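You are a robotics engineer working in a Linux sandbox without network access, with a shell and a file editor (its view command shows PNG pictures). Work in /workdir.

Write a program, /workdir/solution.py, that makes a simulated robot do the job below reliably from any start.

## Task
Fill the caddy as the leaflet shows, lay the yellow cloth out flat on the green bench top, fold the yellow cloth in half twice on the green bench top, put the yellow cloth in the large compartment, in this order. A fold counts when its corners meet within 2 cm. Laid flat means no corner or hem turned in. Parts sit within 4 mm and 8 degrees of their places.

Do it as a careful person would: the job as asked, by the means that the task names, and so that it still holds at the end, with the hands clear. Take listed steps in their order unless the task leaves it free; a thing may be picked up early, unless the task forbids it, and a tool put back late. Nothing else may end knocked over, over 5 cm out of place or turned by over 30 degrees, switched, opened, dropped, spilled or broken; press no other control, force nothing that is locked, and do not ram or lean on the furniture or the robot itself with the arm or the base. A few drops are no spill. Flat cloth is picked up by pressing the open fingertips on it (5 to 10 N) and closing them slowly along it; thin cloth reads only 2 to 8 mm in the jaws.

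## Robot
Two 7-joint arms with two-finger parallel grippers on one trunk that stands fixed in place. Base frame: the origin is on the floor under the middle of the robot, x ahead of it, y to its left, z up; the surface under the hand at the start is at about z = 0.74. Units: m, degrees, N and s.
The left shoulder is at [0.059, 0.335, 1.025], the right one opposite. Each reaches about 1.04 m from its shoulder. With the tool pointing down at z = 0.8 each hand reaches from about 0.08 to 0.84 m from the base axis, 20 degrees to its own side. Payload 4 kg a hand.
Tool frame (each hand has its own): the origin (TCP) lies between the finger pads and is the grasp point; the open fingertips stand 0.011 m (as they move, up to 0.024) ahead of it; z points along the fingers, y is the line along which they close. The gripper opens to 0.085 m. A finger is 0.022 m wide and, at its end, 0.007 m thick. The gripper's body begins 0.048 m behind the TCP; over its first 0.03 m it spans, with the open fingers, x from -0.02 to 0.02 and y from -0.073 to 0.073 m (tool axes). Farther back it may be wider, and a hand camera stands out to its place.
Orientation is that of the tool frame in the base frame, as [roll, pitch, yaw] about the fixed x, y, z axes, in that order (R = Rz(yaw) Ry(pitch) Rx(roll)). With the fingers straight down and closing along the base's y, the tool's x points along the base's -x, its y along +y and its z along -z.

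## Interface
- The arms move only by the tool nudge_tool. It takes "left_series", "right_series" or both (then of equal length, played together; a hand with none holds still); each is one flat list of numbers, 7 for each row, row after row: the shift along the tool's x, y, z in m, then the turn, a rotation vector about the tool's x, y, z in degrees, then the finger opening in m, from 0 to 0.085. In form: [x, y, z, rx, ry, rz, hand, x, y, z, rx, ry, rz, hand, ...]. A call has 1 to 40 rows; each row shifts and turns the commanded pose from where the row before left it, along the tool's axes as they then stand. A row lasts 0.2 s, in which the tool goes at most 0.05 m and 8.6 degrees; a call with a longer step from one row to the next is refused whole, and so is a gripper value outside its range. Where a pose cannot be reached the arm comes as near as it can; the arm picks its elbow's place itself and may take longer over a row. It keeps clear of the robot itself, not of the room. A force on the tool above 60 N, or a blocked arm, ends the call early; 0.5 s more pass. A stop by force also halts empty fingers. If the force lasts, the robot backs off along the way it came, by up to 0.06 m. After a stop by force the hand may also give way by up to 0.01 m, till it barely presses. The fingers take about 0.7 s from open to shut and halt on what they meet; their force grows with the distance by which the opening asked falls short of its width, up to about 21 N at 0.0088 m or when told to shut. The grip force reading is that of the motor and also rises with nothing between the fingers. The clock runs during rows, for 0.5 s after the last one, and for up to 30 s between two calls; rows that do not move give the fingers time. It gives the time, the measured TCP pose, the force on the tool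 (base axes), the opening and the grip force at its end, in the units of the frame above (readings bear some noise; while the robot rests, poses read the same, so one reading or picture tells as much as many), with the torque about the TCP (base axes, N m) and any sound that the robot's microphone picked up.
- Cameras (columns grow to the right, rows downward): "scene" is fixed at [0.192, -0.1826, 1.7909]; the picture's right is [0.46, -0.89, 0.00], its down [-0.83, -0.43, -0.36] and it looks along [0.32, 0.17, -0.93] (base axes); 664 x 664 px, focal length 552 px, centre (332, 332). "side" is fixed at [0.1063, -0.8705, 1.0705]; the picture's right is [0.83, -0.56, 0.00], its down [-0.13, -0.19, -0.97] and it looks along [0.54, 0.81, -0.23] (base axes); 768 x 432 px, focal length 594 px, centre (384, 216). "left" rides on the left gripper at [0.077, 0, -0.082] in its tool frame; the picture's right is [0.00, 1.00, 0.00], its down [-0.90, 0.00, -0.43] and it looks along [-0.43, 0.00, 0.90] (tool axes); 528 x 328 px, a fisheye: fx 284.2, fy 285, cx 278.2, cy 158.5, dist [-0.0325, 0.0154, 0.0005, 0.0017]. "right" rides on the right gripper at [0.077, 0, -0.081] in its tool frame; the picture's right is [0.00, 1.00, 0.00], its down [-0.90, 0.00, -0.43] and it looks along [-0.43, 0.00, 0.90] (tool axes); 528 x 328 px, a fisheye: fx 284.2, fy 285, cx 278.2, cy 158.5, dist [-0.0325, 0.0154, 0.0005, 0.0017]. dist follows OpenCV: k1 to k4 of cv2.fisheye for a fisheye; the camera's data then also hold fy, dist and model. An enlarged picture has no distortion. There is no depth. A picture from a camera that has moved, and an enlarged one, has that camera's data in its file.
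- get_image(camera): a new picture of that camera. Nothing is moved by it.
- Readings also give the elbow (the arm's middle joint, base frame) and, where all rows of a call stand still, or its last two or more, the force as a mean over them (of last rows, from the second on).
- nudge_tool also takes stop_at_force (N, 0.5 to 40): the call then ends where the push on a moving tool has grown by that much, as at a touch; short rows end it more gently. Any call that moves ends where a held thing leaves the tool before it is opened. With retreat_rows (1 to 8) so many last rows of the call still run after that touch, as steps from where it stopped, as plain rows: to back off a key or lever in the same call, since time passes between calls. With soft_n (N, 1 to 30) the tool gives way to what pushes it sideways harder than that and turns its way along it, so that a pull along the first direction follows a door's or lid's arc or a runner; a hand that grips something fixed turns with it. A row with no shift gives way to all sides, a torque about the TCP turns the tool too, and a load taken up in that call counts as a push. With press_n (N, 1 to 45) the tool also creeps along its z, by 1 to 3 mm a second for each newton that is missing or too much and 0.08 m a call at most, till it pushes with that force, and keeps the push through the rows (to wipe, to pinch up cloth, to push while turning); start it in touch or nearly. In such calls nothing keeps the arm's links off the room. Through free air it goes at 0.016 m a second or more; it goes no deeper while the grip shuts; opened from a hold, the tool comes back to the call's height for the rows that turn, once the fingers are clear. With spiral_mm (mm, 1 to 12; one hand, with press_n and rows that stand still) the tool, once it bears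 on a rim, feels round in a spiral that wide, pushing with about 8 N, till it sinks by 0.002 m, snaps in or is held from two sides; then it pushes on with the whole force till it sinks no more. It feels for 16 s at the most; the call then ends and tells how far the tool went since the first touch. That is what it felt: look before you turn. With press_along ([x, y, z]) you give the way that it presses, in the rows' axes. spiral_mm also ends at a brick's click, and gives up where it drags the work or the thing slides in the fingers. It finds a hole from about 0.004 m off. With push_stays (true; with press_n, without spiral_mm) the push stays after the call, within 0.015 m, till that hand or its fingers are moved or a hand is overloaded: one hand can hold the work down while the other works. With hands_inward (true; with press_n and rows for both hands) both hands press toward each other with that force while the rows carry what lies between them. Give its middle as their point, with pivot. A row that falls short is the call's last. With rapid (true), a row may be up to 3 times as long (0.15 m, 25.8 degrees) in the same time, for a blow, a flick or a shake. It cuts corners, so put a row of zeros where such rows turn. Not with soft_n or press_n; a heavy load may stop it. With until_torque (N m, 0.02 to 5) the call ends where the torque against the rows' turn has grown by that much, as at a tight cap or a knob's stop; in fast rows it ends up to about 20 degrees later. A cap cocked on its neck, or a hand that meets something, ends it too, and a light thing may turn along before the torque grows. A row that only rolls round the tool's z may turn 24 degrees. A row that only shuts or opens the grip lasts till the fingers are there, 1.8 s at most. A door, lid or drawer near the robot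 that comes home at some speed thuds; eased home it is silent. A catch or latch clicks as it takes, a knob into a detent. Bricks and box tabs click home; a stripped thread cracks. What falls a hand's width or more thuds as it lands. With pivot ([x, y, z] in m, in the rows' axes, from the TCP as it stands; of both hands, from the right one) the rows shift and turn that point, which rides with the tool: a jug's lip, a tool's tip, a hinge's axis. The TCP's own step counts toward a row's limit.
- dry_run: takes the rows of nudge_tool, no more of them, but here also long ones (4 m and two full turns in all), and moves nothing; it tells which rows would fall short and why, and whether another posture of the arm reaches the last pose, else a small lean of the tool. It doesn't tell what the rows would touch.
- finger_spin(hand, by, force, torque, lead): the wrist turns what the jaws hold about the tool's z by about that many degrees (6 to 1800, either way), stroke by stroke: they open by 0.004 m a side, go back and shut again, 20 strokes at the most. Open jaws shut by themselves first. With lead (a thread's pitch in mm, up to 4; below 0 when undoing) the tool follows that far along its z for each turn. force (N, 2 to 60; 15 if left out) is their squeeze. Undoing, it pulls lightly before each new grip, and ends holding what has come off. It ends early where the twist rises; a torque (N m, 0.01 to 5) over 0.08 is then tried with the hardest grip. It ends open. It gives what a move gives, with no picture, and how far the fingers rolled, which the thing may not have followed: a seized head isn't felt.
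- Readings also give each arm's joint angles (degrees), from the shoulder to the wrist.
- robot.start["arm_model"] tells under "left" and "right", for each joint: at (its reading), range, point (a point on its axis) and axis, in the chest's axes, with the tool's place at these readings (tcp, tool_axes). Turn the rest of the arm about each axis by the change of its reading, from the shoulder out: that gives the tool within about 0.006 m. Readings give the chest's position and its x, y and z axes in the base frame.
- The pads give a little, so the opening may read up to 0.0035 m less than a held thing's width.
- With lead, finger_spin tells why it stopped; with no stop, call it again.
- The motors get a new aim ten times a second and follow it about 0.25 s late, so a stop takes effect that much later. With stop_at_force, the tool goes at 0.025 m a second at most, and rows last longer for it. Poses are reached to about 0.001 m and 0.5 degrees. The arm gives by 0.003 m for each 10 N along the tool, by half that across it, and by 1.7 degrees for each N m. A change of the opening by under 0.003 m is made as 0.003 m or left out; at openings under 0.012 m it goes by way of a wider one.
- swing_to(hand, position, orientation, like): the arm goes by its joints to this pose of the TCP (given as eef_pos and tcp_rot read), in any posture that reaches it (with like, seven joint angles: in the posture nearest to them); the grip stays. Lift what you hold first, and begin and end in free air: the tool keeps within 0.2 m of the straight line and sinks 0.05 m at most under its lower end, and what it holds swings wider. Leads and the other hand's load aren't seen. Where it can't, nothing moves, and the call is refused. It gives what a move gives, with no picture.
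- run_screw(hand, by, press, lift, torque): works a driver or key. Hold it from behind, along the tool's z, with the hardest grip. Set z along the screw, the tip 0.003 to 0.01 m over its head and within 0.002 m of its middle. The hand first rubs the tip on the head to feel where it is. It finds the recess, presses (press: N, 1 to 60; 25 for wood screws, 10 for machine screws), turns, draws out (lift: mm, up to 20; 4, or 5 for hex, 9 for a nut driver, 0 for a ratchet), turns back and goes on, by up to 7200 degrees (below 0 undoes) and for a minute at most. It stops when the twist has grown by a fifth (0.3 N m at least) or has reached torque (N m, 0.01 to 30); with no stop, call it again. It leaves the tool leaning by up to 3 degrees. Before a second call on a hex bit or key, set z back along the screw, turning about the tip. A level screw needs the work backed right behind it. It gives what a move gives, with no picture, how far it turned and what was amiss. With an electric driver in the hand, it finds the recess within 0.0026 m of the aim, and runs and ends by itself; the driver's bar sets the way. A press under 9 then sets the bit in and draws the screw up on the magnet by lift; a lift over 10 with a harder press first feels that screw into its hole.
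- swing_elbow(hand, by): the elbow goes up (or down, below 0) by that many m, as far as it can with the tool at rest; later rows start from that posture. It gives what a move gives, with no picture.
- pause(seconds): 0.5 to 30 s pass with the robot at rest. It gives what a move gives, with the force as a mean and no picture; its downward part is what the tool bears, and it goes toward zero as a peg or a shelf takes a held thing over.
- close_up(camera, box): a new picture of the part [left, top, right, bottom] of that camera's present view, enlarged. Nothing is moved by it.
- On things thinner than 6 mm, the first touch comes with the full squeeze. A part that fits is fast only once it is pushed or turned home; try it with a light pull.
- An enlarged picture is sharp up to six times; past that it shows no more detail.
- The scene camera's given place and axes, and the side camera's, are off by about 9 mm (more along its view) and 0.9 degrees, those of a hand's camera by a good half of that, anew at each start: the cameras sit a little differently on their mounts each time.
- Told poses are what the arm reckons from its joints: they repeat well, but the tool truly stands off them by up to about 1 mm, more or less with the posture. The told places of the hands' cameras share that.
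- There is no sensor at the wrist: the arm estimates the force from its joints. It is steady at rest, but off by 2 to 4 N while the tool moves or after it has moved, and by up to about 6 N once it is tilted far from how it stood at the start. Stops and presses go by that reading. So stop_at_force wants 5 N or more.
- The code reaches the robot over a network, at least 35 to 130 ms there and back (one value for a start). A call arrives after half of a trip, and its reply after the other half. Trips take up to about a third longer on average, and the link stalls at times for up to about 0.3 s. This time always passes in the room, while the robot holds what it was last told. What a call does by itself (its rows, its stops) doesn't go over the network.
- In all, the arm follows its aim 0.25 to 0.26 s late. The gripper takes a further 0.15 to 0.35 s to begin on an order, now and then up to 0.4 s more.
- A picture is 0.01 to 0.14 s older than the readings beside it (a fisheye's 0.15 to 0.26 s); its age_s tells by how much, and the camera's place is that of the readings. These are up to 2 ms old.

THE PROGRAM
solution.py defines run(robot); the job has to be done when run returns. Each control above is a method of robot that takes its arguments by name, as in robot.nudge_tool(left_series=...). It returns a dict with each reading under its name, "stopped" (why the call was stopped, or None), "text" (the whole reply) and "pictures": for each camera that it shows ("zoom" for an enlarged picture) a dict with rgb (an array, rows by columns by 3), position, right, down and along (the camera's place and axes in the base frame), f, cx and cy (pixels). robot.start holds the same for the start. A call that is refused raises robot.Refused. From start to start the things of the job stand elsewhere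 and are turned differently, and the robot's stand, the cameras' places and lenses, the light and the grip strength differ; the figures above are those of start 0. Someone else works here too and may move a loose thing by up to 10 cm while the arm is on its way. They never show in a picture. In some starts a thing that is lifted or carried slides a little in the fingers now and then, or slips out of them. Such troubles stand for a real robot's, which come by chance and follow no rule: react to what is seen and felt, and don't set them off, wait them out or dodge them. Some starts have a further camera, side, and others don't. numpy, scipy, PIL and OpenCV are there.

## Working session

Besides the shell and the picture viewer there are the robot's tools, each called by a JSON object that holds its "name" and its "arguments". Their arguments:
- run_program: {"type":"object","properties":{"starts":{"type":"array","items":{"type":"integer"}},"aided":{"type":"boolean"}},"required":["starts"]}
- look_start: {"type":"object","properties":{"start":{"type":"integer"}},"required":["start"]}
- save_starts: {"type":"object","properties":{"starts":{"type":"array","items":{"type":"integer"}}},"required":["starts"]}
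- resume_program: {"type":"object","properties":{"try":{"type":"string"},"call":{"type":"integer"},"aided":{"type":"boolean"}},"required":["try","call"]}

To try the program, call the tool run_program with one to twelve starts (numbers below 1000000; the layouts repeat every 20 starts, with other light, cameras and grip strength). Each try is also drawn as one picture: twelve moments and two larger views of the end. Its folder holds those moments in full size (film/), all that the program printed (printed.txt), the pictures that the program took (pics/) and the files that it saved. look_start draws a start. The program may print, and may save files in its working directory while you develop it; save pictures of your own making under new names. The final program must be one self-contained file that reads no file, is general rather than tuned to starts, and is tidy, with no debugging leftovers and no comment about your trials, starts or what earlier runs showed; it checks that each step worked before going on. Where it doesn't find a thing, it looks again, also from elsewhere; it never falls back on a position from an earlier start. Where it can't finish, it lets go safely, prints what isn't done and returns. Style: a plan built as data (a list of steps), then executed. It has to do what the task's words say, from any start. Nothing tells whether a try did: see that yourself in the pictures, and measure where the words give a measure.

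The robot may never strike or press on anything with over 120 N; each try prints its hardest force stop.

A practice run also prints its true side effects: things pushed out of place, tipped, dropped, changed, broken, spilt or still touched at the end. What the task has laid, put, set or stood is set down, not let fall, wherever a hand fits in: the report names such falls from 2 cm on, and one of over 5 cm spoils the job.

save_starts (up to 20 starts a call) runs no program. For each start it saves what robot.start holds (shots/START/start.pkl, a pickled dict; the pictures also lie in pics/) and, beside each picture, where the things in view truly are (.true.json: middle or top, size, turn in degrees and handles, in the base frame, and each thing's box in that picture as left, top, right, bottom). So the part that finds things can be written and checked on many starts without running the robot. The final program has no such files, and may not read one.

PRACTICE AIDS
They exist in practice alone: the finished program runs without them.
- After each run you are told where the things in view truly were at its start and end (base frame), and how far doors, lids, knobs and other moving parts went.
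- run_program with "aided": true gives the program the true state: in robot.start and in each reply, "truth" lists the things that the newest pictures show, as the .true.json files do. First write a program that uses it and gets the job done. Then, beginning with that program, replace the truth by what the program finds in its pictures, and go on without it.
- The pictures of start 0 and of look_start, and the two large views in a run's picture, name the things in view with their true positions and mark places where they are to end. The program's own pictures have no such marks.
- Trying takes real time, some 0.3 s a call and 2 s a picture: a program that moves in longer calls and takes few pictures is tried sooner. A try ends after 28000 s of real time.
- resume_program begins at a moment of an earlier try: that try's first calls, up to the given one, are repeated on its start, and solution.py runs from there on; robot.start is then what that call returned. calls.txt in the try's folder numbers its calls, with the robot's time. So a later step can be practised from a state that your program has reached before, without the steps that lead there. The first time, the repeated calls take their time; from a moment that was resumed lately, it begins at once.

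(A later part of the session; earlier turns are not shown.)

```bash
cd /workdir/dev; cat src/80_cloth.py
```

```text
# ---------------------------------------------------------------- spreading, folding and stowing the cloth

TRAIL = Lay(0.36, 0.2, face=-1, course=(
    (0.418, 0, 0.378, 65, 90), (0.202, 0, 0.18, 40, 67), (0.018, 0, 0.01, 0, 20),
    (0.012, 0.021, 0.01, 0, 20), (0.005, -0.021, 0.01, 0, 20), (0, 0, 0.01, 0, 20)))
FETCH = Lay(0.26, 0.2, face=-1, hoist=True, course=((0.32, 0, 0.31, 65, 90), (0.15, 0, 0.13, 40, 67), (0, 0, 0.01, 0, 20)))
SPREAD = Lay(0.275, CLOTH_SIDE, face=-1, course=(
    (0.355, 0, 0.292, 65, 90), (0.275, 0, 0.255, 58, 86), (0.143, 0, 0.138, 40, 63), (0.03, 0, 0.008, 0, 12),
    (0.02, 0.035, 0.008, 0, 12), (0.008, -0.035, 0.008, 0, 12), (0, 0, 0.008, 0, 12)))
FIRST_FOLD = Lay(0.135, CLOTH_SIDE, hoist=True, course=(
    (0.235, 0, 0.153, 65, 90), (0.135, 0, 0.115, 58, 86), (0.062, 0, 0.068, 40, 76), (0, 0, 0.013, 0, 38)))
OVERHANG, BITE = 0.025, 0.019
FLAP = CLOTH_SIDE / 2 - BITE
SECOND_FOLD = Lay(FLAP, CLOTH_SIDE / 2, face=-1, lift=0.014, course=(
    (2 * FLAP, 0, 0.012, 0, -45),
    *((FLAP * (1 + toward(angle)[0]), 0, 0.004 + FLAP * toward(angle)[1], 0, max(-45, min(angle - 90, 58)))
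      for angle in range(20, 161, 20)),
    (0, 0, 0.024, 0, 58)))
SLIDE = Lay(0.0, 0.0, course=())
STOW = Lay(0.18, 0.21, course=((0.3, 0, 0.06, 0, 35), (0.2, 0, 0.06, 0, 35), (0.1, 0, 0.045, 0, 30), (0, 0, 0.019, 0, 13)))
CORNER_GAP = CLOTH_SIDE - np.sqrt(2) * NIP_DEPTH
# For cloth in so many layers: the least and the most that its outline measures when it lies neatly.
NEAT = {1: ((0.284, 0.284), (0.306, 0.306)), 2: ((0.284, 0.141), (0.307, 0.156)), 4: ((0.143, 0.143), (0.1605, 0.158))}


class Spoilt(Exception):
    """The cloth has to be laid out anew."""


class Folder:
    """Spreads the cloth, folds it and puts it into the caddy."""

    GOES = 60

    def __init__(self, place):
        self.place, self.rig, self.bench = place, place.rig, place.bench
        self.planner = Planner(place)
        self.dice = np.random.default_rng(0)
        self.home = self.find_home()
        self.where = Spot(self.bench.cloth.middle(self.home), 90.0)
        self.views, self.sheet, self.layers = [], None, 0
        self.last = None                # the Move by which it was laid
        self.closed = None              # the way from its middle to the side or corner that its folds have closed
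        self.hand = 0                   # 1 or -1, for the two mirror images in which it can lie folded twice
        self.misses = []                # where the fingers got no hold since it was laid
        self.wiped = []                 # the Lacks that were wiped since then

    def find_home(self):
        """The middle of the roomiest place on the bench that is handy for both arms."""
        grid = block(np.arange(0.35, 0.7, 0.01), np.arange(-0.2, 0.4, 0.01), [0.0])[:, :2]
        room = np.minimum(self.planner.room(grid), self.bench.inset(grid))
        return grid[np.argmin(length(grid - (0.5, 0.05)) + 3 * np.maximum(0.22 - room, 0))]

    # ---- looking

    def see(self, floor=BENCH):
        """The cloth as it lies now."""
        for shift in ((0.0, 0.0), (-0.06, 0.03), None):
            self.sheet = self.look(floor)
            if self.sheet is not None:
                note(self,self.sheet)
                return self.sheet
            if shift is not None:
                self.place.survey(shift)
                self.where = replace(self.where, xy=self.bench.cloth.middle(self.home))
        raise Trouble("the cloth is not in sight")

    def look(self, floor):
        """The cloth, if it is about where it was, from as many views as it takes to see all its outline."""
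        arm = self.rig.left if self.where.xy[1] > -0.05 else self.rig.right
        heading = min((self.where.yaw + 90, self.where.yaw - 90), key=lambda h: abs(wrap(h - arm.aim.heading)))
        views, target = [], self.where.xy
        for _ in range(4):
            views.append(self.place.look_at(arm, at_height(target, BENCH), 0.46, heading, None))
            sheet = self.outline(views, floor, 0.45, 0.002)
            if sheet is None:
                return None
            pixels = views[-1].project(at_height(sheet.line, floor))
            box = np.clip([pixels.min(0) - 16, pixels.max(0) + 16], 0, views[-1].rgb.shape[1::-1])
            views[-1:] = [self.place.eyes[arm].look(box.ravel()), views[-1]]
            self.where = sheet.spot
            if not len(sheet.unseen):
                break
            target = (sheet.spot.xy + sheet.unseen.mean(0)) / 2
        self.views = views
        return self.outline(views, floor, 0.26, 0.001)

    def outline(self, views, floor, reach, cell):
        chart = Chart(views, floor + 0.003, self.where.xy, reach, cell)
        lines = chart.outlines(is_yellow(chart))
        return Sheet(chart, lines[0]) if lines and area(lines[0]) > 0.004 else None

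    def has_moved(self, sheet, arms):
        """Whether the hands' cameras show the cloth anywhere else than where it was seen."""
        chart = Chart([self.place.eyes[arm].look(None) for arm in arms], BENCH + 0.003, self.where.xy, 0.3, 0.002)
        gaps = sheet.patch.gap(chart.points)
        astray = (is_green(chart) & (gaps < -0.007)) | (is_yellow(chart) & (gaps > 0.03))
        log('  astray',int(astray.sum()*4))
        return astray.sum() * chart.cell ** 2 > 0.0006

    # ---- handling

    def come_over(self, poses, opening):
        """Brings hands to their poses over the cloth, and makes sure that it is still there."""
        for arm in set(self.place.arms) - set(poses):
            self.place.park(arm)
        sheet, self.sheet = self.sheet, None
        for arm in sorted(poses, key=lambda arm: length(arm.aim.pos[:2] - self.where.xy)):
            self.place.reach(arm, poses[arm], opening=opening, speed=0.24, still=2)
        if self.layers and self.has_moved(sheet, poses):
            raise Mishap("it is not where it was")

    def stroke(self, holds, openings):
        """Sets the fingertips down and runs them through these openings."""
        self.rig.move({hold.arm: [hold.on_bench(0.006, openings[0])] for hold in holds}, speed=0.15)
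        asked = [openings[0]] * 3 + list(openings) + [openings[-1]] * 2
        reached = [openings[0]] * 5 + list(openings)
        self.rig.play({hold.arm: [(hold.on_bench(0.006, now), next_) for now, next_ in zip(reached, asked)]
                       for hold in holds}, press_n=holds[0].nip.press)

    @staticmethod
    def holding(move):
        return all(hold.nip.wad[0] < hold.arm.width < hold.nip.wad[1] for hold in move.holds)

    def run(self, *keys, **options):
        """Runs the hands through key poses; returns why they stopped, or None."""
        return self.rig.move({arm: [poses[arm] for poses in keys] for arm in keys[0]}, short=True, **options)

    def shake_off(self, poses, **options):
        """Takes the hands to poses, also where cloth leaves the fingers on the way."""
        for _ in range(3):
            if not let_slip(self.run(poses, **options)):
                break

    def carry(self, move, keys, **options):
        """Runs the held cloth through key poses."""
        stopped = self.run(*keys, **options)
        if not self.holding(move):
            raise Mishap("it slipped out of the fingers")
        if stopped or any(length(arm.pose.pos - pose.pos) > 0.02 for arm, pose in keys[-1].items()):
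            self.planner.barred.append(move)
            log('STOPPED',stopped,[round(length(arm.pose.pos-pose.pos),3) for arm,pose in keys[-1].items()])
            raise Mishap("the hands did not get through with it")

    def gather(self, holds):
        """Closes the fingers along the cloth and takes the push off them."""
        span = holds[0].nip.span
        self.stroke(holds, np.linspace(span, 0.0, int(span / 0.0065) + 2))
        w=[h.arm.width for h in holds]
        self.rig.play({hold.arm: [(hold.arm.aim.shifted(0.001 * min(row, 6) * UP), 0.0) for row in range(1, 9)]
                       for hold in holds})
        log('  gathered',w,[h.arm.width for h in holds])

    def pinch(self, move):
        """Pinches the cloth up under the hands and lifts it a little."""
        self.gather(move.holds)
        if self.holding(move):
            self.run(move.over_nips(0.05), speed=0.1)
        log('  lifted',[], [h.arm.width for h in move.holds])
        if not self.holding(move):
            self.misses += [hold.nip.point for hold in move.holds if hold.arm.width < hold.nip.wad[0]]
            self.let_go(move)
            raise Mishap("the fingers did not get hold of it")

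    def let_go(self, move):
        """Lets go of the cloth where it was taken up."""
        self.shake_off(move.over_nips(0.012), speed=0.1)
        self.rig.grip({hold.arm: 0.03 for hold in move.holds}, 3)
        self.shake_off(move.over_nips(0.1))

    def put_back(self, move):
        """Sets what the hands still hold down in the middle of the bench."""
        shift = self.home - np.mean([hold.nip.point for hold in move.holds], 0)
        move = replace(move, holds=[replace(hold, nip=replace(hold.nip, point=hold.nip.point + shift, floor=0.0))
                                    for hold in move.holds])
        self.where = replace(self.where, xy=self.home)
        self.last, self.misses, self.wiped = None, [], []
        self.shake_off({hold.arm: hold.arm.aim.at(max(hold.arm.aim.pos[2], BENCH + 0.09)) for hold in move.holds})
        self.shake_off(move.approach()[0])
        self.let_go(move)

    def tauten(self, move, gap):
        """Draws the hands apart till the cloth is taut, to this gap at most; returns the Move with the gap reached."""
        stopped = self.run(replace(move, gap=gap).poses(move.lay.course[0]), speed=0.03, stop_at_force=6)
        tips = [hold.arm.pose.pos + fingertip(0.0) * hold.arm.pose.axes[:, 2] for hold in move.holds]
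        log('  taut',bool(stopped),round(move.gap,3),round(length(tips[0]-tips[1]),3))
        return replace(move, gap=min(length(tips[0] - tips[1]) - 0.004 * bool(stopped), gap))

    def release(self, move):
        """Opens the leaning fingers so that the lower one stays where it is, and draws them away."""
        lay = move.lay
        rise = 0.55 * toward(lay.course[-1][-1])[1]
        steps = list(zip((0, 0, 0.008, 0.016, 0.024), (0.008, 0.016, 0.024, 0.024, 0.024)))
        self.rig.play({hold.arm: [(hold.arm.aim.shifted(rise * now * UP), asked) for now, asked in steps]
                       for hold in move.holds})
        for stage in lay.parting:
            self.shake_off(move.poses(stage, 0.024), speed=0.1)
        self.where = Spot(move.lane.place([lay.hang / 2 - 0.01, 0.0]), move.lane.yaw + 90 * (lay.width > lay.hang))
        self.last, self.misses, self.wiped = move, [], []

    def perform(self, move, gap=0.0):
        """Takes the cloth up, draws it out to a gap, lays it along its lane and lets go of it."""
        log('move',[(h.arm.side,h.facing,h.pitch,h.nip.point.round(3).tolist()) for h in move.holds],round(move.gap,3),move.lane.xy,round(move.lane.yaw),'face',move.lay.face)
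        MOVES.append((len(SHOTS),[(h.nip.point,h.nip.inward) for h in move.holds],move.lane.xy,move.lane.yaw))
        span = move.holds[0].nip.span
        self.come_over(move.over_nips(0.06, span), span)
        self.transfer(self.planner.confirm(move), gap)

    def transfer(self, move, gap=0.0):
        """Performs a Move with the hands already over its Nips."""
        self.pinch(move)
        try:
            self.carry(move, [*move.approach(), move.poses(move.lay.course[0])], speed=0.15, still=2)
            drawn = self.tauten(move, gap) if gap > move.gap + 0.002 else move
            self.carry(drawn, [drawn.poses(stage) for stage in move.lay.course[1:]], speed=0.1, still=1)
            log('  laid',[h.arm.width for h in move.holds],*[h.arm.force.round() for h in move.holds])
        except Mishap:
            self.put_back(move)
            raise
        self.release(drawn)

    # ---- spreading

    def missed(self, nip):
        """How often the fingers have got no hold about there."""
        return sum(length(nip.point - point) < 0.025 for point in self.misses)

    @staticmethod
    def pairs(sheet):
        """Pairs of Nips worth lifting the cloth by: (worth, left Nip, right Nip, gap to draw them out to)."""
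        for one, other in itertools.permutations(sheet.corners, 2):
            chord = one.tip - other.tip
            body = unit(-across(chord))
            if (sheet.line.mean(0) - one.tip) @ body > 0 and 0.17 < length(chord) < CLOTH_SIDE + 0.008:
                square = min(one.inward @ unit(body - unit(chord)), other.inward @ unit(body + unit(chord)))
                worth = one.trust * other.trust * np.exp(square - 1)
                yield worth, Nip.at_corner(one, -45), Nip.at_corner(other, 45), CORNER_GAP + 0.003
        for corner, way in itertools.product(sheet.corners, (1, -1)):
            run = min(sheet.straight(corner, way) - 0.02, 0.25)
            if run > 0.16:
                nips = (Nip.at_corner(corner, -45 * way), Nip.at_hem(*sheet.hem_point(corner, way, run)))
                yield (0.12 * corner.trust * run / CLOTH_SIDE, *nips[::way], 0.0)

    def hang_out(self, sheet):
        """Lifts the cloth by two promising places and lays it out again; tells whether there are any."""
        pairs = [(worth * 0.3 ** (self.missed(left) + self.missed(right)), left, right, gap)
                 for worth, left, right, gap in self.pairs(sheet)]
        options = [(worth * weight * self.dice.uniform(0.75, 1.0), face, *rest) for worth, *rest in pairs
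                   for face, weight in ((-1, 1.0), (1, 0.3 if sheet.cover > 0.8 else 0.65)) if worth > 0.04]
        for worth, face, left, right, gap in sorted(options, key=lambda option: -option[0])[:10]:
            span = min(length(left.point - right.point), CORNER_GAP)
            move = self.planner.move_home((left, right), span, replace(SPREAD, face=face), self.home)
            if move is not None:
                log('pair',round(worth,2),'hem' if gap==0 else '')
                self.perform(move, gap)
                return True
            log('  no move for',round(worth,2),face)
        return False

    def toss(self, sheet):
        """Lifts the cloth by one of its likeliest corners and trails it over the bench."""
        corners = sorted(sheet.corners, key=lambda corner: corner.angle - 100 * corner.trust + self.dice.uniform(0, 30)
                         + 40 * self.missed(Nip.at_corner(corner)))
        for corner, face in itertools.product(corners if len(self.misses) < 4 else [], (-1, 1)):
            nip = Nip.at_corner(corner)
            if self.missed(nip):
                nip = replace(nip, point=nip.point + 0.008 * nip.inward, span=0.06, roll=5)
            move = self.planner.move_home((nip,), 0.0, replace(TRAIL, face=face), self.home)
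            if move is not None:
                log('toss',round(corner.angle),round(corner.trust,2))
                return self.perform(move)
        self.fetch(sheet)

    def fetch(self, sheet):
        """Lifts the cloth wherever a hand can, on the bench or in the large compartment, and trails it over the bench."""
        points = sheet.chart.points[::10, ::10].reshape(-1, 2)
        inside = self.bench.compartment_room(points)
        ease = np.minimum(np.maximum(inside, self.planner.room(points)) - 0.04, -sheet.patch.gap(points))
        for k in np.argsort(-ease * self.dice.uniform(0.5, 1.0, len(ease)))[:min(12, np.sum(ease > 0.005))]:
            floor = CADDY_FLOOR - BENCH if inside[k] > 0 else 0.0
            nip = Nip(points[k], toward(self.dice.uniform(0, 360)), span=0.06, still=0.0, floor=floor)
            move = self.planner.move_home((nip,), 0.0, FETCH, self.home)
            if move is not None:
                log('fetch')
                return self.perform(move)
        raise Trouble("no hand can take the cloth up")

    def wipe(self, lacks):
        """Strokes the cloth out toward one or two Lacks, which flattens ridges and what is turned up there."""
        for choice in [*itertools.combinations(lacks, 2), *itertools.combinations(lacks, 1)]:
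            nips = [Nip(lack.point + min(0.058 + lack.depth, 0.082) * lack.inward, lack.inward, span=0.084, roll=-2, press=7)
                    for lack in choice]
            for crew in self.planner.crews(nips, 0.05)[:1]:
                holds = [hold for hold, _ in crew]
                log('wipe',[(h.arm.side,h.pitch,h.nip.point.round(3).tolist()) for h in holds])
                MOVES.append((len(SHOTS),[(h.nip.point,h.nip.inward) for h in holds],holds[0].nip.point,0))
                self.wiped += choice
                self.come_over({hold.arm: hold.on_bench(0.06) for hold in holds}, 0.0)
                self.stroke(holds, np.linspace(0.0, 0.084, 11))
                self.shake_off({hold.arm: hold.on_bench(0.06, 0.084) for hold in holds})
                return True
        return False

    def worth_wiping(self, lack):
        """Whether what lacks lies on top, and has given way to every stroke so far."""
        before = [other.depth for other in self.wiped if length(other.point - lack.point) < 0.05]
        return lack.ruffled and lack.depth < min([0.055, *before]) - 0.004

    def spread(self):
        covers, self.layers, self.wiped = [], 0, []
        for _ in range(self.GOES):
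            try:
                sheet = self.see()
                lacks = [lack for lack in sheet.lacks((CLOTH_SIDE, CLOTH_SIDE)) if lack.depth > 0.0115]
                log('  lacks',[(int(l.depth*1000),'R'*int(l.ruffled)) for l in lacks[:5]])
                if not lacks:
                    return
                if sheet.cover > 0.8 and len(self.wiped) < 6 and self.wipe(list(filter(self.worth_wiping, lacks))[:3]):
                    continue
                covers.append(sheet.cover)
                stuck = len(covers) > 2 and max(covers[-2:]) < min(covers[-3] + 0.05, 0.75)
                if stuck or sheet.cover < 0.33 or not self.hang_out(sheet):
                    covers = []
                    self.toss(sheet)
            except Mishap as mishap:
                print(f"cloth: {mishap}")
                log('MISHAP',mishap)
                self.place.retire()
        raise Trouble("the cloth does not come to lie flat")

    # ---- folding

    def expect(self, layers, floor=BENCH, slack=0.0):
        """Looks at the cloth, which should lie neatly in so many layers, give or take some slack."""
        sheet = self.sheet if self.sheet is not None else self.see(floor)
        least, most = NEAT[layers]
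        lack = sheet.lacks(CLOTH_SIDE * np.array({1: (1, 1), 2: (1, 0.5), 4: (0.5, 0.5)}[layers]))[0].depth
        fill = area(sheet.line) / sheet.size.prod()
        log('expect',layers,(sheet.size*1000).round(),'lack',round(lack*1000),'fill %.3f'%fill)
        if max(*(least - sheet.size), *(sheet.size - most), lack - 0.0125, (0.93 - fill) * CLOTH_SIDE / 2) > slack:
            raise Spoilt("it does not lie as it should")
        self.layers = layers
        return sheet

    def fold_once(self):
        """Pinches the flat cloth up along its middle with both hands and lays it down doubled."""
        spot, gap, options = self.expect(1).spot, CLOTH_SIDE - 0.037, []
        for trail in (toward(spot.yaw + turn) for turn in (0, 90, 180, 270)):
            nips = [Nip.at_crease(spot.xy + side * gap / 2 * across(trail), trail) for side in (1, -1)]
            move = self.planner.move_home(nips, gap * 1.023, FIRST_FOLD, self.home)
            if move is not None:
                curled_below = self.last is not None and trail @ toward(self.last.lane.yaw) > -0.5
                options.append((sum(abs(hold.pitch) for hold in move.holds) + abs(wrap(move.lane.yaw - bearing(trail))) / 10
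                                + 15 * curled_below + self.dice.uniform(0, 5), move))
        if not options:
            raise Spoilt("the hands cannot reach its middle")
        move = min(options, key=lambda option: option[0])[1]
        log('fold 1 along last trail',self.last and round(move.holds[0].nip.inward@toward(self.last.lane.yaw),1))
        self.perform(move)
        self.closed = -toward(self.last.lane.yaw)
        self.expect(2)

    def plan_slide(self, start, goal, size):
        """A Slide of the folded cloth from one Spot to another that keeps clear of things, or None."""
        rim = block(*(np.linspace(-0.5, 0.5, 5) * side for side in size), [0.0])
        for share in np.linspace(0.15, 1, 7):
            passing = Spot(start.xy + share * (goal.xy - start.xy), start.yaw + share * wrap(goal.yaw - start.yaw))
            if self.planner.room(passing.place(rim)).min() < 0.0:
                return None
        for turn in (0, 90):
            nip = Nip(start.xy, toward(start.yaw + turn), span=0.084, still=0.0, press=6)
            move = self.planner.move((nip,), 0.0, lambda _: [(0.0, SLIDE, replace(goal, yaw=goal.yaw + turn))], Slide)
            if move is not None:
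                return move
        return None

    def slide(self, move):
        """Presses the open fingertips on the folded cloth and slides it along."""
        arm, nip = move.holds[0].arm, move.holds[0].nip
        turn = wrap(move.lane.yaw - bearing(nip.inward))
        log('slide',arm.side,move.holds[0].facing,move.holds[0].pitch,nip.point,move.lane.xy,round(turn))
        self.come_over(move.over_nips(0.06), nip.span)
        self.planner.confirm(move)
        self.run(move.over_nips(0.008), speed=0.1, still=1)
        count = min(int(max(length(move.lane.xy - nip.point) / 0.022, abs(turn) / 5)) + 3, 32)
        shares = [0.0] * 6 + [*eased(count), 1.0, 1.0]
        self.rig.bear_down(arm, [move.over_nips(0.008, share=share)[arm] for share in shares], nip.press)
        self.where = Spot(move.lane.xy, self.where.yaw + turn)
        self.closed = toward(bearing(self.closed) + turn)
        self.shake_off(move.over_nips(0.06, share=1.0))

    def plan_flip(self, strip):
        """The Flip for the doubled cloth at a Spot that points out over the bench's end, or None if it lies amiss."""
        end = self.bench.left_end()
        overhang = end.local(strip.place([CLOTH_SIDE / 2, 0.0]))[0]
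        if -0.0025 < overhang - OVERHANG < 0.005 and abs(wrap(strip.yaw - end.yaw)) < 5:
            return self.planner.flip(SECOND_FOLD, replace(strip, xy=strip.place([-SECOND_FOLD.hang, 0.0])))
        return None

    def slide_to_end(self, strip):
        """Slides the doubled cloth to where its end juts a little over the bench's left end."""
        end = self.bench.left_end()
        goals = [replace(end, xy=end.place([OVERHANG + 0.001 - CLOTH_SIDE / 2, aside])) for aside in np.arange(-0.3, 0.3, 0.02)]
        goals = [goal for goal in goals if self.bench.inset(goal.xy) > CLOTH_SIDE / 4 + 0.015]
        for goal in sorted(goals, key=lambda goal: abs(goal.xy[0] - 0.43) + self.dice.uniform(0, 0.02))[:8]:
            move = self.plan_flip(goal) and self.plan_slide(strip, goal, (CLOTH_SIDE, CLOTH_SIDE / 2))
            if move is not None:
                return self.slide(move)
        raise Spoilt("no hand can slide it to the bench's end")

    def turn_over(self, move):
        """Takes hold of the jutting end, with one finger under both layers, and lays it on the other end."""
        arm, span, height = move.holds[0].arm, move.holds[0].nip.span, move.lay.course[0][2]
        log('flip',move.holds[0].facing,move.holds[0].pitch,move.lane.xy,round(move.lane.yaw))
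        self.come_over(move.over_nips(0.07), span)
        self.planner.confirm(move)
        if not self.run(*move.approach(), speed=0.1, still=1) and not self.run(move.scoop(0.0, height, span), speed=0.06, still=2):
            log('  under',arm.force)
            openings = [span, span, *np.linspace(span, 0.0, 9), 0.0, 0.0, 0.0, 0.0]
            self.rig.play({arm: [(move.scoop(0.0, height, now)[arm], next_) for now, next_ in zip(openings, openings[2:])]})
        log('  lifted',[], [arm.width])
        if not self.holding(move):
            self.rig.grip({arm: 0.02}, 2)
            self.shake_off(move.over_nips(0.07), speed=0.1)
            raise Mishap("the fingers did not get hold of it")
        self.carry(move, [move.poses(stage) for stage in move.lay.course[1:]], speed=0.09, still=2)
        log('  laid',arm.width,arm.force)
        self.release(move)

    def fold_again(self):
        """Folds the doubled cloth from one end; a pinch from above would get the upper layer only."""
        whole = max(self.expect(2, slack=0.012).size[0], CLOTH_SIDE + 0.003)
        for _ in range(4):
            sheet = self.expect(2, slack=0.012)
            self.bench.sight_end(self.views, sheet.spot.xy)
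            yaw = self.bench.left_end().yaw + wrap(sheet.spot.yaw - self.bench.left_end().yaw, 180)
            strip = Spot(sheet.spot.xy + (whole - sheet.size[0]) / 2 * toward(yaw), yaw)
            log('  overhang',round(1000*self.bench.left_end().local(strip.place([CLOTH_SIDE / 2, 0.0]))[0],1),round(yaw,1),'true centre',(t:=truth('cloth')) and (1000*strip.local(t['own_corners'])).round().tolist())
            move = self.plan_flip(strip)
            if move is not None:
                self.turn_over(move)
                self.hand = np.sign(cross2(self.closed, toward(yaw)))
                self.closed = toward(yaw - 45 * self.hand)
                self.expect(4)
                return
            self.slide_to_end(strip)
        raise Spoilt("it does not come to lie at the bench's end")

    # ---- stowing

    def towing_lanes(self, start):
        """Lanes along the large compartment's diagonals to which the cloth can be towed from a point: (cost, Lay, lane)."""
        caddy, lanes = self.bench.caddy, []
        middle = caddy.place(COMPARTMENT[0])
        for turn, skew in itertools.product((45, 135, 225, 315), (0, 7, -7, 14, -14)):
            yaw = caddy.yaw + turn + skew
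            lane = Spot(middle - 0.08 * toward(yaw), yaw)
            head = lane.place(STOW.course[0][:2])
            path = np.vstack([np.linspace(start, head, 10), np.linspace(head, middle, 5)])
            room = min(self.bench.leaflet.gap(path).min() - 0.04, self.bench.inset(path).min())
            bend = abs(wrap(bearing(start - head) - yaw))
            if room > 0.02 and bend < 100:
                lanes.append((bend / 200 + abs(skew) / 80 + 6 * max(0.1 - room, 0), STOW, lane))
        return lanes

    def plan_tow(self, tip, inward):
        """The Tow that takes the folded cloth by its closed corner into the large compartment, or None."""
        nip = Nip(tip + 0.03 * inward, inward, slant=9 * self.hand, span=0.041, wad=(0.0025, 0.012), press=9)
        return self.planner.move((nip,), 0.0, lambda _: self.towing_lanes(nip.point), Tow)

    def quarter(self):
        """The twice folded cloth's Spot, which points from its closed corner to its open one, and the former's tip."""
        sheet = self.expect(4)
        inward = min((toward(sheet.spot.yaw + turn) for turn in (45, 135, 225, 315)), key=lambda way: way @ self.closed)
        tip = sheet.spot.place(np.sign(sheet.spot.local(sheet.spot.xy - inward)) * sheet.size / 2)
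        self.closed = -inward
        return Spot(sheet.spot.xy, bearing(inward)), tip + inward * np.min((sheet.line - tip) @ inward)

    def slide_to_caddy(self):
        """Slides the folded cloth to a clear place near the caddy and turns it with its closed corner ahead."""
        start, _ = self.quarter()
        grid = block(np.arange(0.25, 0.75, 0.025), np.arange(-0.35, 0.45, 0.025), [0.0])[:, :2]
        room = np.minimum(self.planner.room(grid), self.bench.inset(grid) + 0.02)
        berths = []
        for point, clear in zip(grid[room > 0.13], room[room > 0.13]):
            for cost, _, lane in sorted(self.towing_lanes(point), key=lambda lane: lane[0])[:1]:
                way = point - lane.place(STOW.course[0][:2])
                berths.append((cost + abs(length(way) - 0.17) + 3 * max(0.16 - clear, 0), Spot(point, bearing(way))))
        for _, berth in sorted(berths, key=lambda berth: berth[0])[:60:3]:
            if self.plan_tow(berth.place([-CLOTH_SIDE / np.sqrt(8), 0.0]), toward(berth.yaw)) is not None:
                move = self.plan_slide(replace(start, yaw=start.yaw + 45), replace(berth, yaw=berth.yaw + 45), (CLOTH_SIDE / 2,) * 2)
                if move is not None:
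                    return self.slide(move)
        raise Spoilt("no hand can slide it toward the caddy")

    def stow(self):
        """Takes the folded cloth by its closed corner and tows it over the wall into the large compartment."""
        self.place.sight_caddy()
        self.sheet = None
        spot, tip = self.quarter()
        move = self.plan_tow(tip, toward(spot.yaw))
        if move is None:
            self.slide_to_caddy()
            raise Mishap("it lay out of reach")
        self.perform(move)
        self.expect(4, CADDY_FLOOR, 0.006)
        if self.bench.compartment_room(self.outline(self.views, CADDY_TOP, 0.2, 0.002).line).min() < -0.004:
            raise Spoilt("it does not lie within the compartment")
```

```bash
cd /workdir/dev; cat src/75_holds.py; cat src/90_plan.py
```

```text
# ---------------------------------------------------------------- holding and laying cloth

NIP_DEPTH = 0.034


def nod(angle):
    return turn_matrix(np.radians([0.0, angle, 0.0]))


@dataclass(frozen=True)
class Nip:
    """Where cloth is pinched up: the fingers meet at `point`, closing along `inward`, toward the cloth's body.

    With `still` at 1 the inner finger rests and the outer one goes the whole `span`; at 0 both go alike.
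    In the air `inward` is turned by `slant` from the way that the cloth hangs.
    """
    point: np.ndarray
    inward: np.ndarray
    slant: float = 0.0
    span: float = 0.044
    still: float = 1.0
    wad: tuple = (0.0009, 0.025)    # the openings that tell of a good hold
    floor: float = 0.0              # height of what the cloth lies on
    roll: float = 0.0               # how far the fingers lean to point inward
    press: float = 8.0              # the push on the fingertips

    @staticmethod
    def at_corner(corner, slant=0.0):
        return Nip(corner.tip + NIP_DEPTH * corner.inward, corner.inward, slant)

    @staticmethod
    def at_hem(edge, inward):
        return Nip(edge + 0.056 * inward, inward)

    @staticmethod
    def at_crease(point, inward):
        return Nip(point, inward, span=0.042, still=0.0, wad=(0.0009, 0.009), press=11)


@dataclass(frozen=True)
class Hold:
    """A hand at a Nip; `facing` (1 or -1) picks the side that its camera is on, `pitch` leans it that way."""
    arm: Arm
    nip: Nip
    facing: int
    pitch: float

    def pose(self, point, height, turn, opening):
        axes = turn @ spin(90 * self.facing) @ nod(self.pitch) @ FINGERS_DOWN
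        height += 0.008 * abs(toward(self.pitch)[1])
        return Pose.from_axes(at_height(point, BENCH + height) - fingertip(opening) * axes[:, 2], axes)

    def on_bench(self, height, opening=0.0):
        nip = self.nip
        point = nip.point - nip.inward * nip.still * opening / 2
        height += nip.floor + abs(toward(nip.roll)[1]) * (opening / 2 + 0.007)
        return self.pose(point, height, spin(bearing(nip.inward)) @ nod(-nip.roll), opening)

    def in_lane(self, lane, offset, stage, face, opening=0.0):
        back, aside, height, sag, roll = stage
        turn = spin(lane.yaw) @ nod(sag) @ spin(face * self.nip.slant) @ nod(-roll) @ spin(90 - 90 * face)
        return self.pose(lane.place([back, aside + face * offset]), height, turn, opening)


@dataclass(frozen=True)
class Lay:
    """How held cloth is laid in a lane, a Spot at the hands' last place that points along the trailing cloth.

    A stage of the `course` is: distance back along the lane, distance aside, height, slope of the cloth,
    lean of the fingers on it.
    """
    hang: float             # length of what trails from the fingers
    width: float
    course: tuple
    face: int = 1           # -1 lays it other face up, so that the creases of the pinch curl up and can be wiped out
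    hoist: bool = False     # whether it has to hang clear before it is carried off
    lift: float = 0.033     # how far the fingers rise as they are drawn off it

    @property
    def parting(self):
        *_, low, _, roll = self.course[-1]
        return (-0.0008 * roll, 0, low + self.lift, 0, roll), (-0.0008 * roll - 0.005, 0, 0.11, 0, roll / 2)

    def ground(self):
        """Points round where the cloth will rest, and round all that it and the hands sweep."""
        def rim(front, back, half):
            return np.vstack([block(np.linspace(front, back, 7), (-half, half), [0.0]),
                              block((front, back), np.linspace(-half, half, 7), [0.0])])[:, :2]
        back, aside, *_, roll = np.array(self.course).T
        return rim(-0.04, self.hang, self.width / 2), rim(-0.04 - 0.002 * roll[-1], back[0], self.width / 2 + aside.max())


@dataclass(frozen=True)
class Move:
    """Cloth taken up by one or two Holds `gap` apart, the first on the left as seen along it, and laid in a lane."""
    holds: tuple
    gap: float
    lay: Lay
    lane: Spot
    spares: tuple = ()      # Moves with the same Holds, in other lanes

    def poses(self, stage, opening=0.0):
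        return {hold.arm: hold.in_lane(self.lane, side * self.gap / 2, stage, self.lay.face, opening)
                for hold, side in zip(self.holds, (1, -1))}

    def over_nips(self, height, opening=0.0):
        return {hold.arm: hold.on_bench(height, opening) for hold in self.holds}

    def approach(self):
        """Poses between the pinch and the head of the lane."""
        lay, nips = self.lay, [hold.nip for hold in self.holds]
        first, last = np.mean([nip.point for nip in nips], 0), self.lane.place(lay.course[0][:2])
        yaw = bearing(-across(nips[0].point - nips[1].point) if len(nips) > 1 else nips[0].inward)
        share = min(0.5, 0.03 / length(last - first)) if lay.hoist else 0.5
        midway = Spot(first + share * (last - first), yaw + share * wrap(self.lane.yaw + 90 - 90 * lay.face - yaw))
        height = lay.course[0][2] * (1.0 if lay.hoist else 0.86)
        return [replace(self, lane=midway, lay=replace(lay, face=1)).poses((0, 0, height, 70, 75))]

    def resembles(self, other):
        return (self.lay.course == other.lay.course and length(self.lane.xy - other.lane.xy) < 0.08
                and abs(wrap(self.lane.yaw - other.lane.yaw)) < 13
                and [(hold.arm, hold.facing) for hold in self.holds] == [(hold.arm, hold.facing) for hold in other.holds])

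    def keys(self):
        return [self.over_nips(0.05), *self.approach(), *map(self.poses, self.lay.course + self.lay.parting)]


class Tow(Move):
    """A Move in which the cloth is never lifted clear, so that its layers stay as they lie."""

    def approach(self):
        first, last = self.holds[0].nip.point, self.lane.place(self.lay.course[0][:2])
        share = min(0.45, 0.1 / length(last - first))
        return [replace(self, lane=Spot(first + part * (last - first), bearing(first - last)))
                .poses((0, *self.lay.course[0][1:])) for part in (share, 1 - share)]


class Slide(Move):
    """A Move in which the open fingertips press on folded cloth and slide it, all of a piece, into its lane."""

    def over_nips(self, height, opening=0.0, share=0.0):
        hold, yaw = self.holds[0], bearing(self.holds[0].nip.inward)
        nip = replace(hold.nip, point=hold.nip.point + share * (self.lane.xy - hold.nip.point),
                      inward=toward(yaw + share * wrap(self.lane.yaw - yaw)))
        return {hold.arm: replace(hold, nip=nip).on_bench(height, nip.span)}

    def keys(self):
        return [self.over_nips(height, share=share) for share, height in ((0, 0), (0.5, 0), (1, 0), (1, 0.06))]


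class Flip(Move):
    """A Move that scoops cloth up where it juts over the bench's end, with a finger under it, and turns it over."""

    def scoop(self, beyond, height, opening):
        """Poses with the lower fingertip at a height, this far beyond the place where it bites."""
        back, aside, _, sag, roll = self.lay.course[0]
        ahead, rise = np.abs(toward(roll)) * opening / 2
        return self.poses((back + beyond - ahead, aside, height + rise, sag, roll), opening)

    def over_nips(self, height, opening=0.0):
        return self.scoop(0.04, height - 0.03, self.holds[0].nip.span)

    def approach(self):
        return [self.over_nips(0.0), self.scoop(0.0, -0.03, self.holds[0].nip.span)]


def arms_gap(postures):
    """The least distance between two arms' forearms and hands, given {arm: joints}."""
    bodies = []
    for arm, joints in postures.items():
        tip, axes, points, _ = arm.forward(joints)
        wrist = tip - arm.links[2] * axes[:, 2]
        centres = np.vstack([tip + HAND_BALLS[:, :3] @ axes.T, np.linspace(wrist, points[3], 6)])
        bodies.append((centres, np.concatenate([HAND_BALLS[:, 3], np.full(6, 0.08)])))
    (ones, radii), (others, more) = bodies
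    return float(np.min(length(ones[:, None] - others) - radii[:, None] - more))


class Planner:
    """Finds hands and lanes for cloth."""

    PITCHES = (0, 10, -10, 20, -20)

    def __init__(self, place):
        self.place, self.bench = place, place.bench
        self.barred = []                # the Moves that the arms turned out not to manage

    def room(self, points):
        return self.bench.room(points, but=self.bench.cloth)

    def holds(self, arm, nip):
        """The Holds that an arm can take at a Nip, with their postures, the plainest first."""
        fingers = nip.point + np.outer([-nip.span * (1 + nip.still) / 2, nip.span * (1 - nip.still) / 2], nip.inward)
        room = self.bench.compartment_room(fingers) if nip.floor else self.room(fingers)
        if min(room.min() - 0.02, self.bench.inset(fingers).min() - 0.005) < 0:
            return []
        holds = (Hold(arm, nip, facing, pitch) for pitch in self.PITCHES for facing in (1, -1))
        return [(hold, joints) for hold in holds if (joints := arm.posture(hold.on_bench(0.0))) is not None
                and arm.posture(hold.on_bench(0.06, nip.span)) is not None]

    def crews(self, nips, clearance=0.015):
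        """Ways to share Nips out among the hands: each a list of (Hold, posture), the plainest first."""
        crews = []
        for arms in itertools.permutations(self.place.arms, len(nips)):
            if arms[0].sign * (nips[0].point - nips[-1].point)[1] < 0:
                continue
            for crew in itertools.product(*(self.holds(arm, nip) for arm, nip in zip(arms, nips))):
                gap = arms_gap({hold.arm: joints for hold, joints in crew}) if len(crew) > 1 else 1.0
                if gap > clearance:
                    twist = sum(abs(np.degrees(joints[6])) for _, joints in crew)
                    crews.append((sum(abs(hold.pitch) for hold, _ in crew) + twist / 40 - 200 * min(gap, 0.05), crew))
        return [crew for _, crew in sorted(crews, key=lambda pair: pair[0])]

    def lanes(self, holds, gap, lay, home):
        """Lanes with room for a Lay, within the arms' reach and near `home`, the best first: (cost, Lay, lane)."""
        grid = block(np.arange(0.2, 0.86, 0.02), np.arange(-0.4, 0.66, 0.03), [0.0])[:, :2]
        if len(holds) > 1:
            yaws = [(turn + 90 - 90 * holds[0].arm.sign * lay.face, abs(turn) / 400) for turn in range(-36, 37, 12)]
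        else:
            yaws = [(bearing(lay.face * holds[0].nip.inward) + turn, abs(turn) / 3000) for turn in range(-180, 180, 15)]
        rest, sweep = lay.ground()
        lanes = []
        for yaw, cost in yaws:
            turned = Move(holds, gap, lay, Spot(np.zeros(2), yaw))
            resting, swept = (grid[:, None] + turned.lane.place(points) for points in (rest, sweep))
            room = np.minimum(self.room(swept).min(1), self.bench.inset(resting).min(1))
            if len(holds) == 1:
                room = np.minimum(room, self.bench.inset(grid + turned.lane.place(lay.course[0][:2])) - 0.09)
            spare = np.min([arm.spare_reach(at_height(grid, 0.0) + pose.pos - arm.links[2] * pose.axes[:, 2])
                            for stage in lay.course + lay.parting for arm, pose in turned.poses(stage).items()], 0)
            cost += length(resting.mean(1) - home) + 4 * np.maximum(0.04 - room, 0) + 4 * np.maximum(0.04 - spare, 0)
            lanes += [(cost[k], lay, Spot(grid[k], yaw)) for k in np.flatnonzero((room > 0.005) & (spare > 0.01))]
        lanes.sort(key=lambda lane: lane[0])
        return lanes[:8] + lanes[8:200:12]

    def feasible(self, move, postures):
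        """Whether the arms get through a Move, given {arm: joints} over its Nips."""
        if any(map(move.resembles, self.barred)):
            return False
        state = {arm: (pose, postures[arm]) for arm, pose in move.over_nips(0.0).items()}
        for poses in move.keys():
            for arm, goal in poses.items():
                state[arm] = arm.wind(state[arm][1], state[arm][0], goal, short=True)
                if state[arm][0] is None or arm.posture(goal, 5) is None:
                    return False
            if len(state) > 1 and arms_gap({arm: joints for arm, (_, joints) in state.items()}) < 0.0:
                return False
        return True

    def move(self, nips, gap, lanes, kind=Move):
        """The best Move for these Nips into one of the `lanes(holds)`, or None."""
        options = []
        for rank, crew in enumerate(self.crews(nips)[:6 if len(nips) > 1 else 14]):
            holds = tuple(hold for hold, _ in crew)
            postures = {hold.arm: hold.arm.arrival(hold.on_bench(0.06), CRUISE, joints) for hold, joints in crew}
            options += [(cost + 0.03 * rank, kind(holds, gap, lay, lane), postures) for cost, lay, lane in lanes(holds)]
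        options.sort(key=lambda option: option[0])
        for _, move, postures in options:
            if self.feasible(move, postures):
                return replace(move, spares=tuple(other for _, other, same in options if same is postures))
        return None

    def flip(self, lay, lane):
        """The plainest Flip of the left hand in a lane, or None."""
        arm, nip = self.place.rig.left, Nip(lane.place(lay.course[0][:2]), -toward(lane.yaw), span=0.06, wad=(0.0016, 0.006))
        for pitch, facing in itertools.product(self.PITCHES, (1, -1)):
            move = Flip((Hold(arm, nip, facing, pitch),), 0.0, lay, lane)
            start = move.over_nips(0.07)[arm]
            joints = arm.posture(move.over_nips(0.0)[arm])
            if joints is not None and self.feasible(move, {arm: arm.arrival(start, CRUISE, joints)}):
                return move
        return None

    def confirm(self, move):
        """The Move, or one of its spares, that the arms get through from where they now stand over its Nips."""
        postures = {hold.arm: hold.arm.joints for hold in move.holds}
        for option in (move, *move.spares):
            if self.feasible(option, postures):
                if len(postures) == 1 or self.place.rig.gets_through(option.keys()):
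                    if option is not move: log('  other lane',option.lane.xy,round(option.lane.yaw))
                    return option
                self.barred.append(option)
        self.barred.append(move)
        raise Mishap("the arms stand awkwardly")

    def move_home(self, nips, gap, lay, home):
        return self.move(nips, gap, lambda holds: self.lanes(holds, gap, lay, home))
# ---------------------------------------------------------------- the plan

class Job:
    """The robot at its bench, with the helpers that the steps of the plan call on."""

    def __init__(self, robot):
        self.place = Workplace(robot)

    @cached_property
    def filler(self):
        return Filler(self.place)

    @cached_property
    def folder(self):
        return Folder(self.place)


@dataclass(frozen=True)
class Step:
    name: str
    act: Callable
    goes: int = 1           # how often it is tried in a row


LAY_FLAT = Step("lay the cloth out flat", lambda job: job.folder.spread())
PLAN = [
    Step("look over the bench", lambda job: job.place.get_ready(), goes=2),
    *(Step(f"put the {part.name} in its place", lambda job, part=part: job.filler.fit(part)) for part in PARTS),
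    LAY_FLAT,
    Step("fold the cloth in half", lambda job: job.folder.fold_once(), goes=6),
    Step("fold the cloth in half again", lambda job: job.folder.fold_again(), goes=4),
    Step("slide the cloth toward the caddy", lambda job: job.folder.slide_to_caddy(), goes=4),
    Step("put the cloth in the large compartment", lambda job: job.folder.stow(), goes=6),
    Step("take the hands clear", lambda job: job.place.retire()),
]
FRESH_STARTS = 3


def carry_out(job, step):
    for _ in range(step.goes):
        try:
            return step.act(job)
        except Mishap as mishap:
            print(f"{step.name}: {mishap}")
            log('MISHAP',step.name,mishap)
            job.place.retire()
    raise Trouble("it went amiss time and again")


def run(robot):
    robot=Spy(robot)
    job, index, fresh_starts = Job(robot), 0, 0
    try:
        while index < len(PLAN):
            try:
                log('STEP',PLAN[index].name,robot.n)
                carry_out(job, PLAN[index])
                index += 1
            except Spoilt as reason:
                print(f"{PLAN[index].name}: {reason}")
                log('SPOILT',reason)
                fresh_starts += 1
                if fresh_starts > FRESH_STARTS:
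                    raise Trouble("the cloth came out wrong time and again") from reason
                index = PLAN.index(LAY_FLAT)
        log('DONE')
    except (Trouble, robot.Refused) as trouble:
        log('TROUBLE',trouble)
        print(f"Stopped: {trouble}. Not done: " + "; ".join(step.name for step in PLAN[index:]))
        job.place.retire()
    except Exception:
        import traceback; log(traceback.format_exc())
    finally: save_shots()
```

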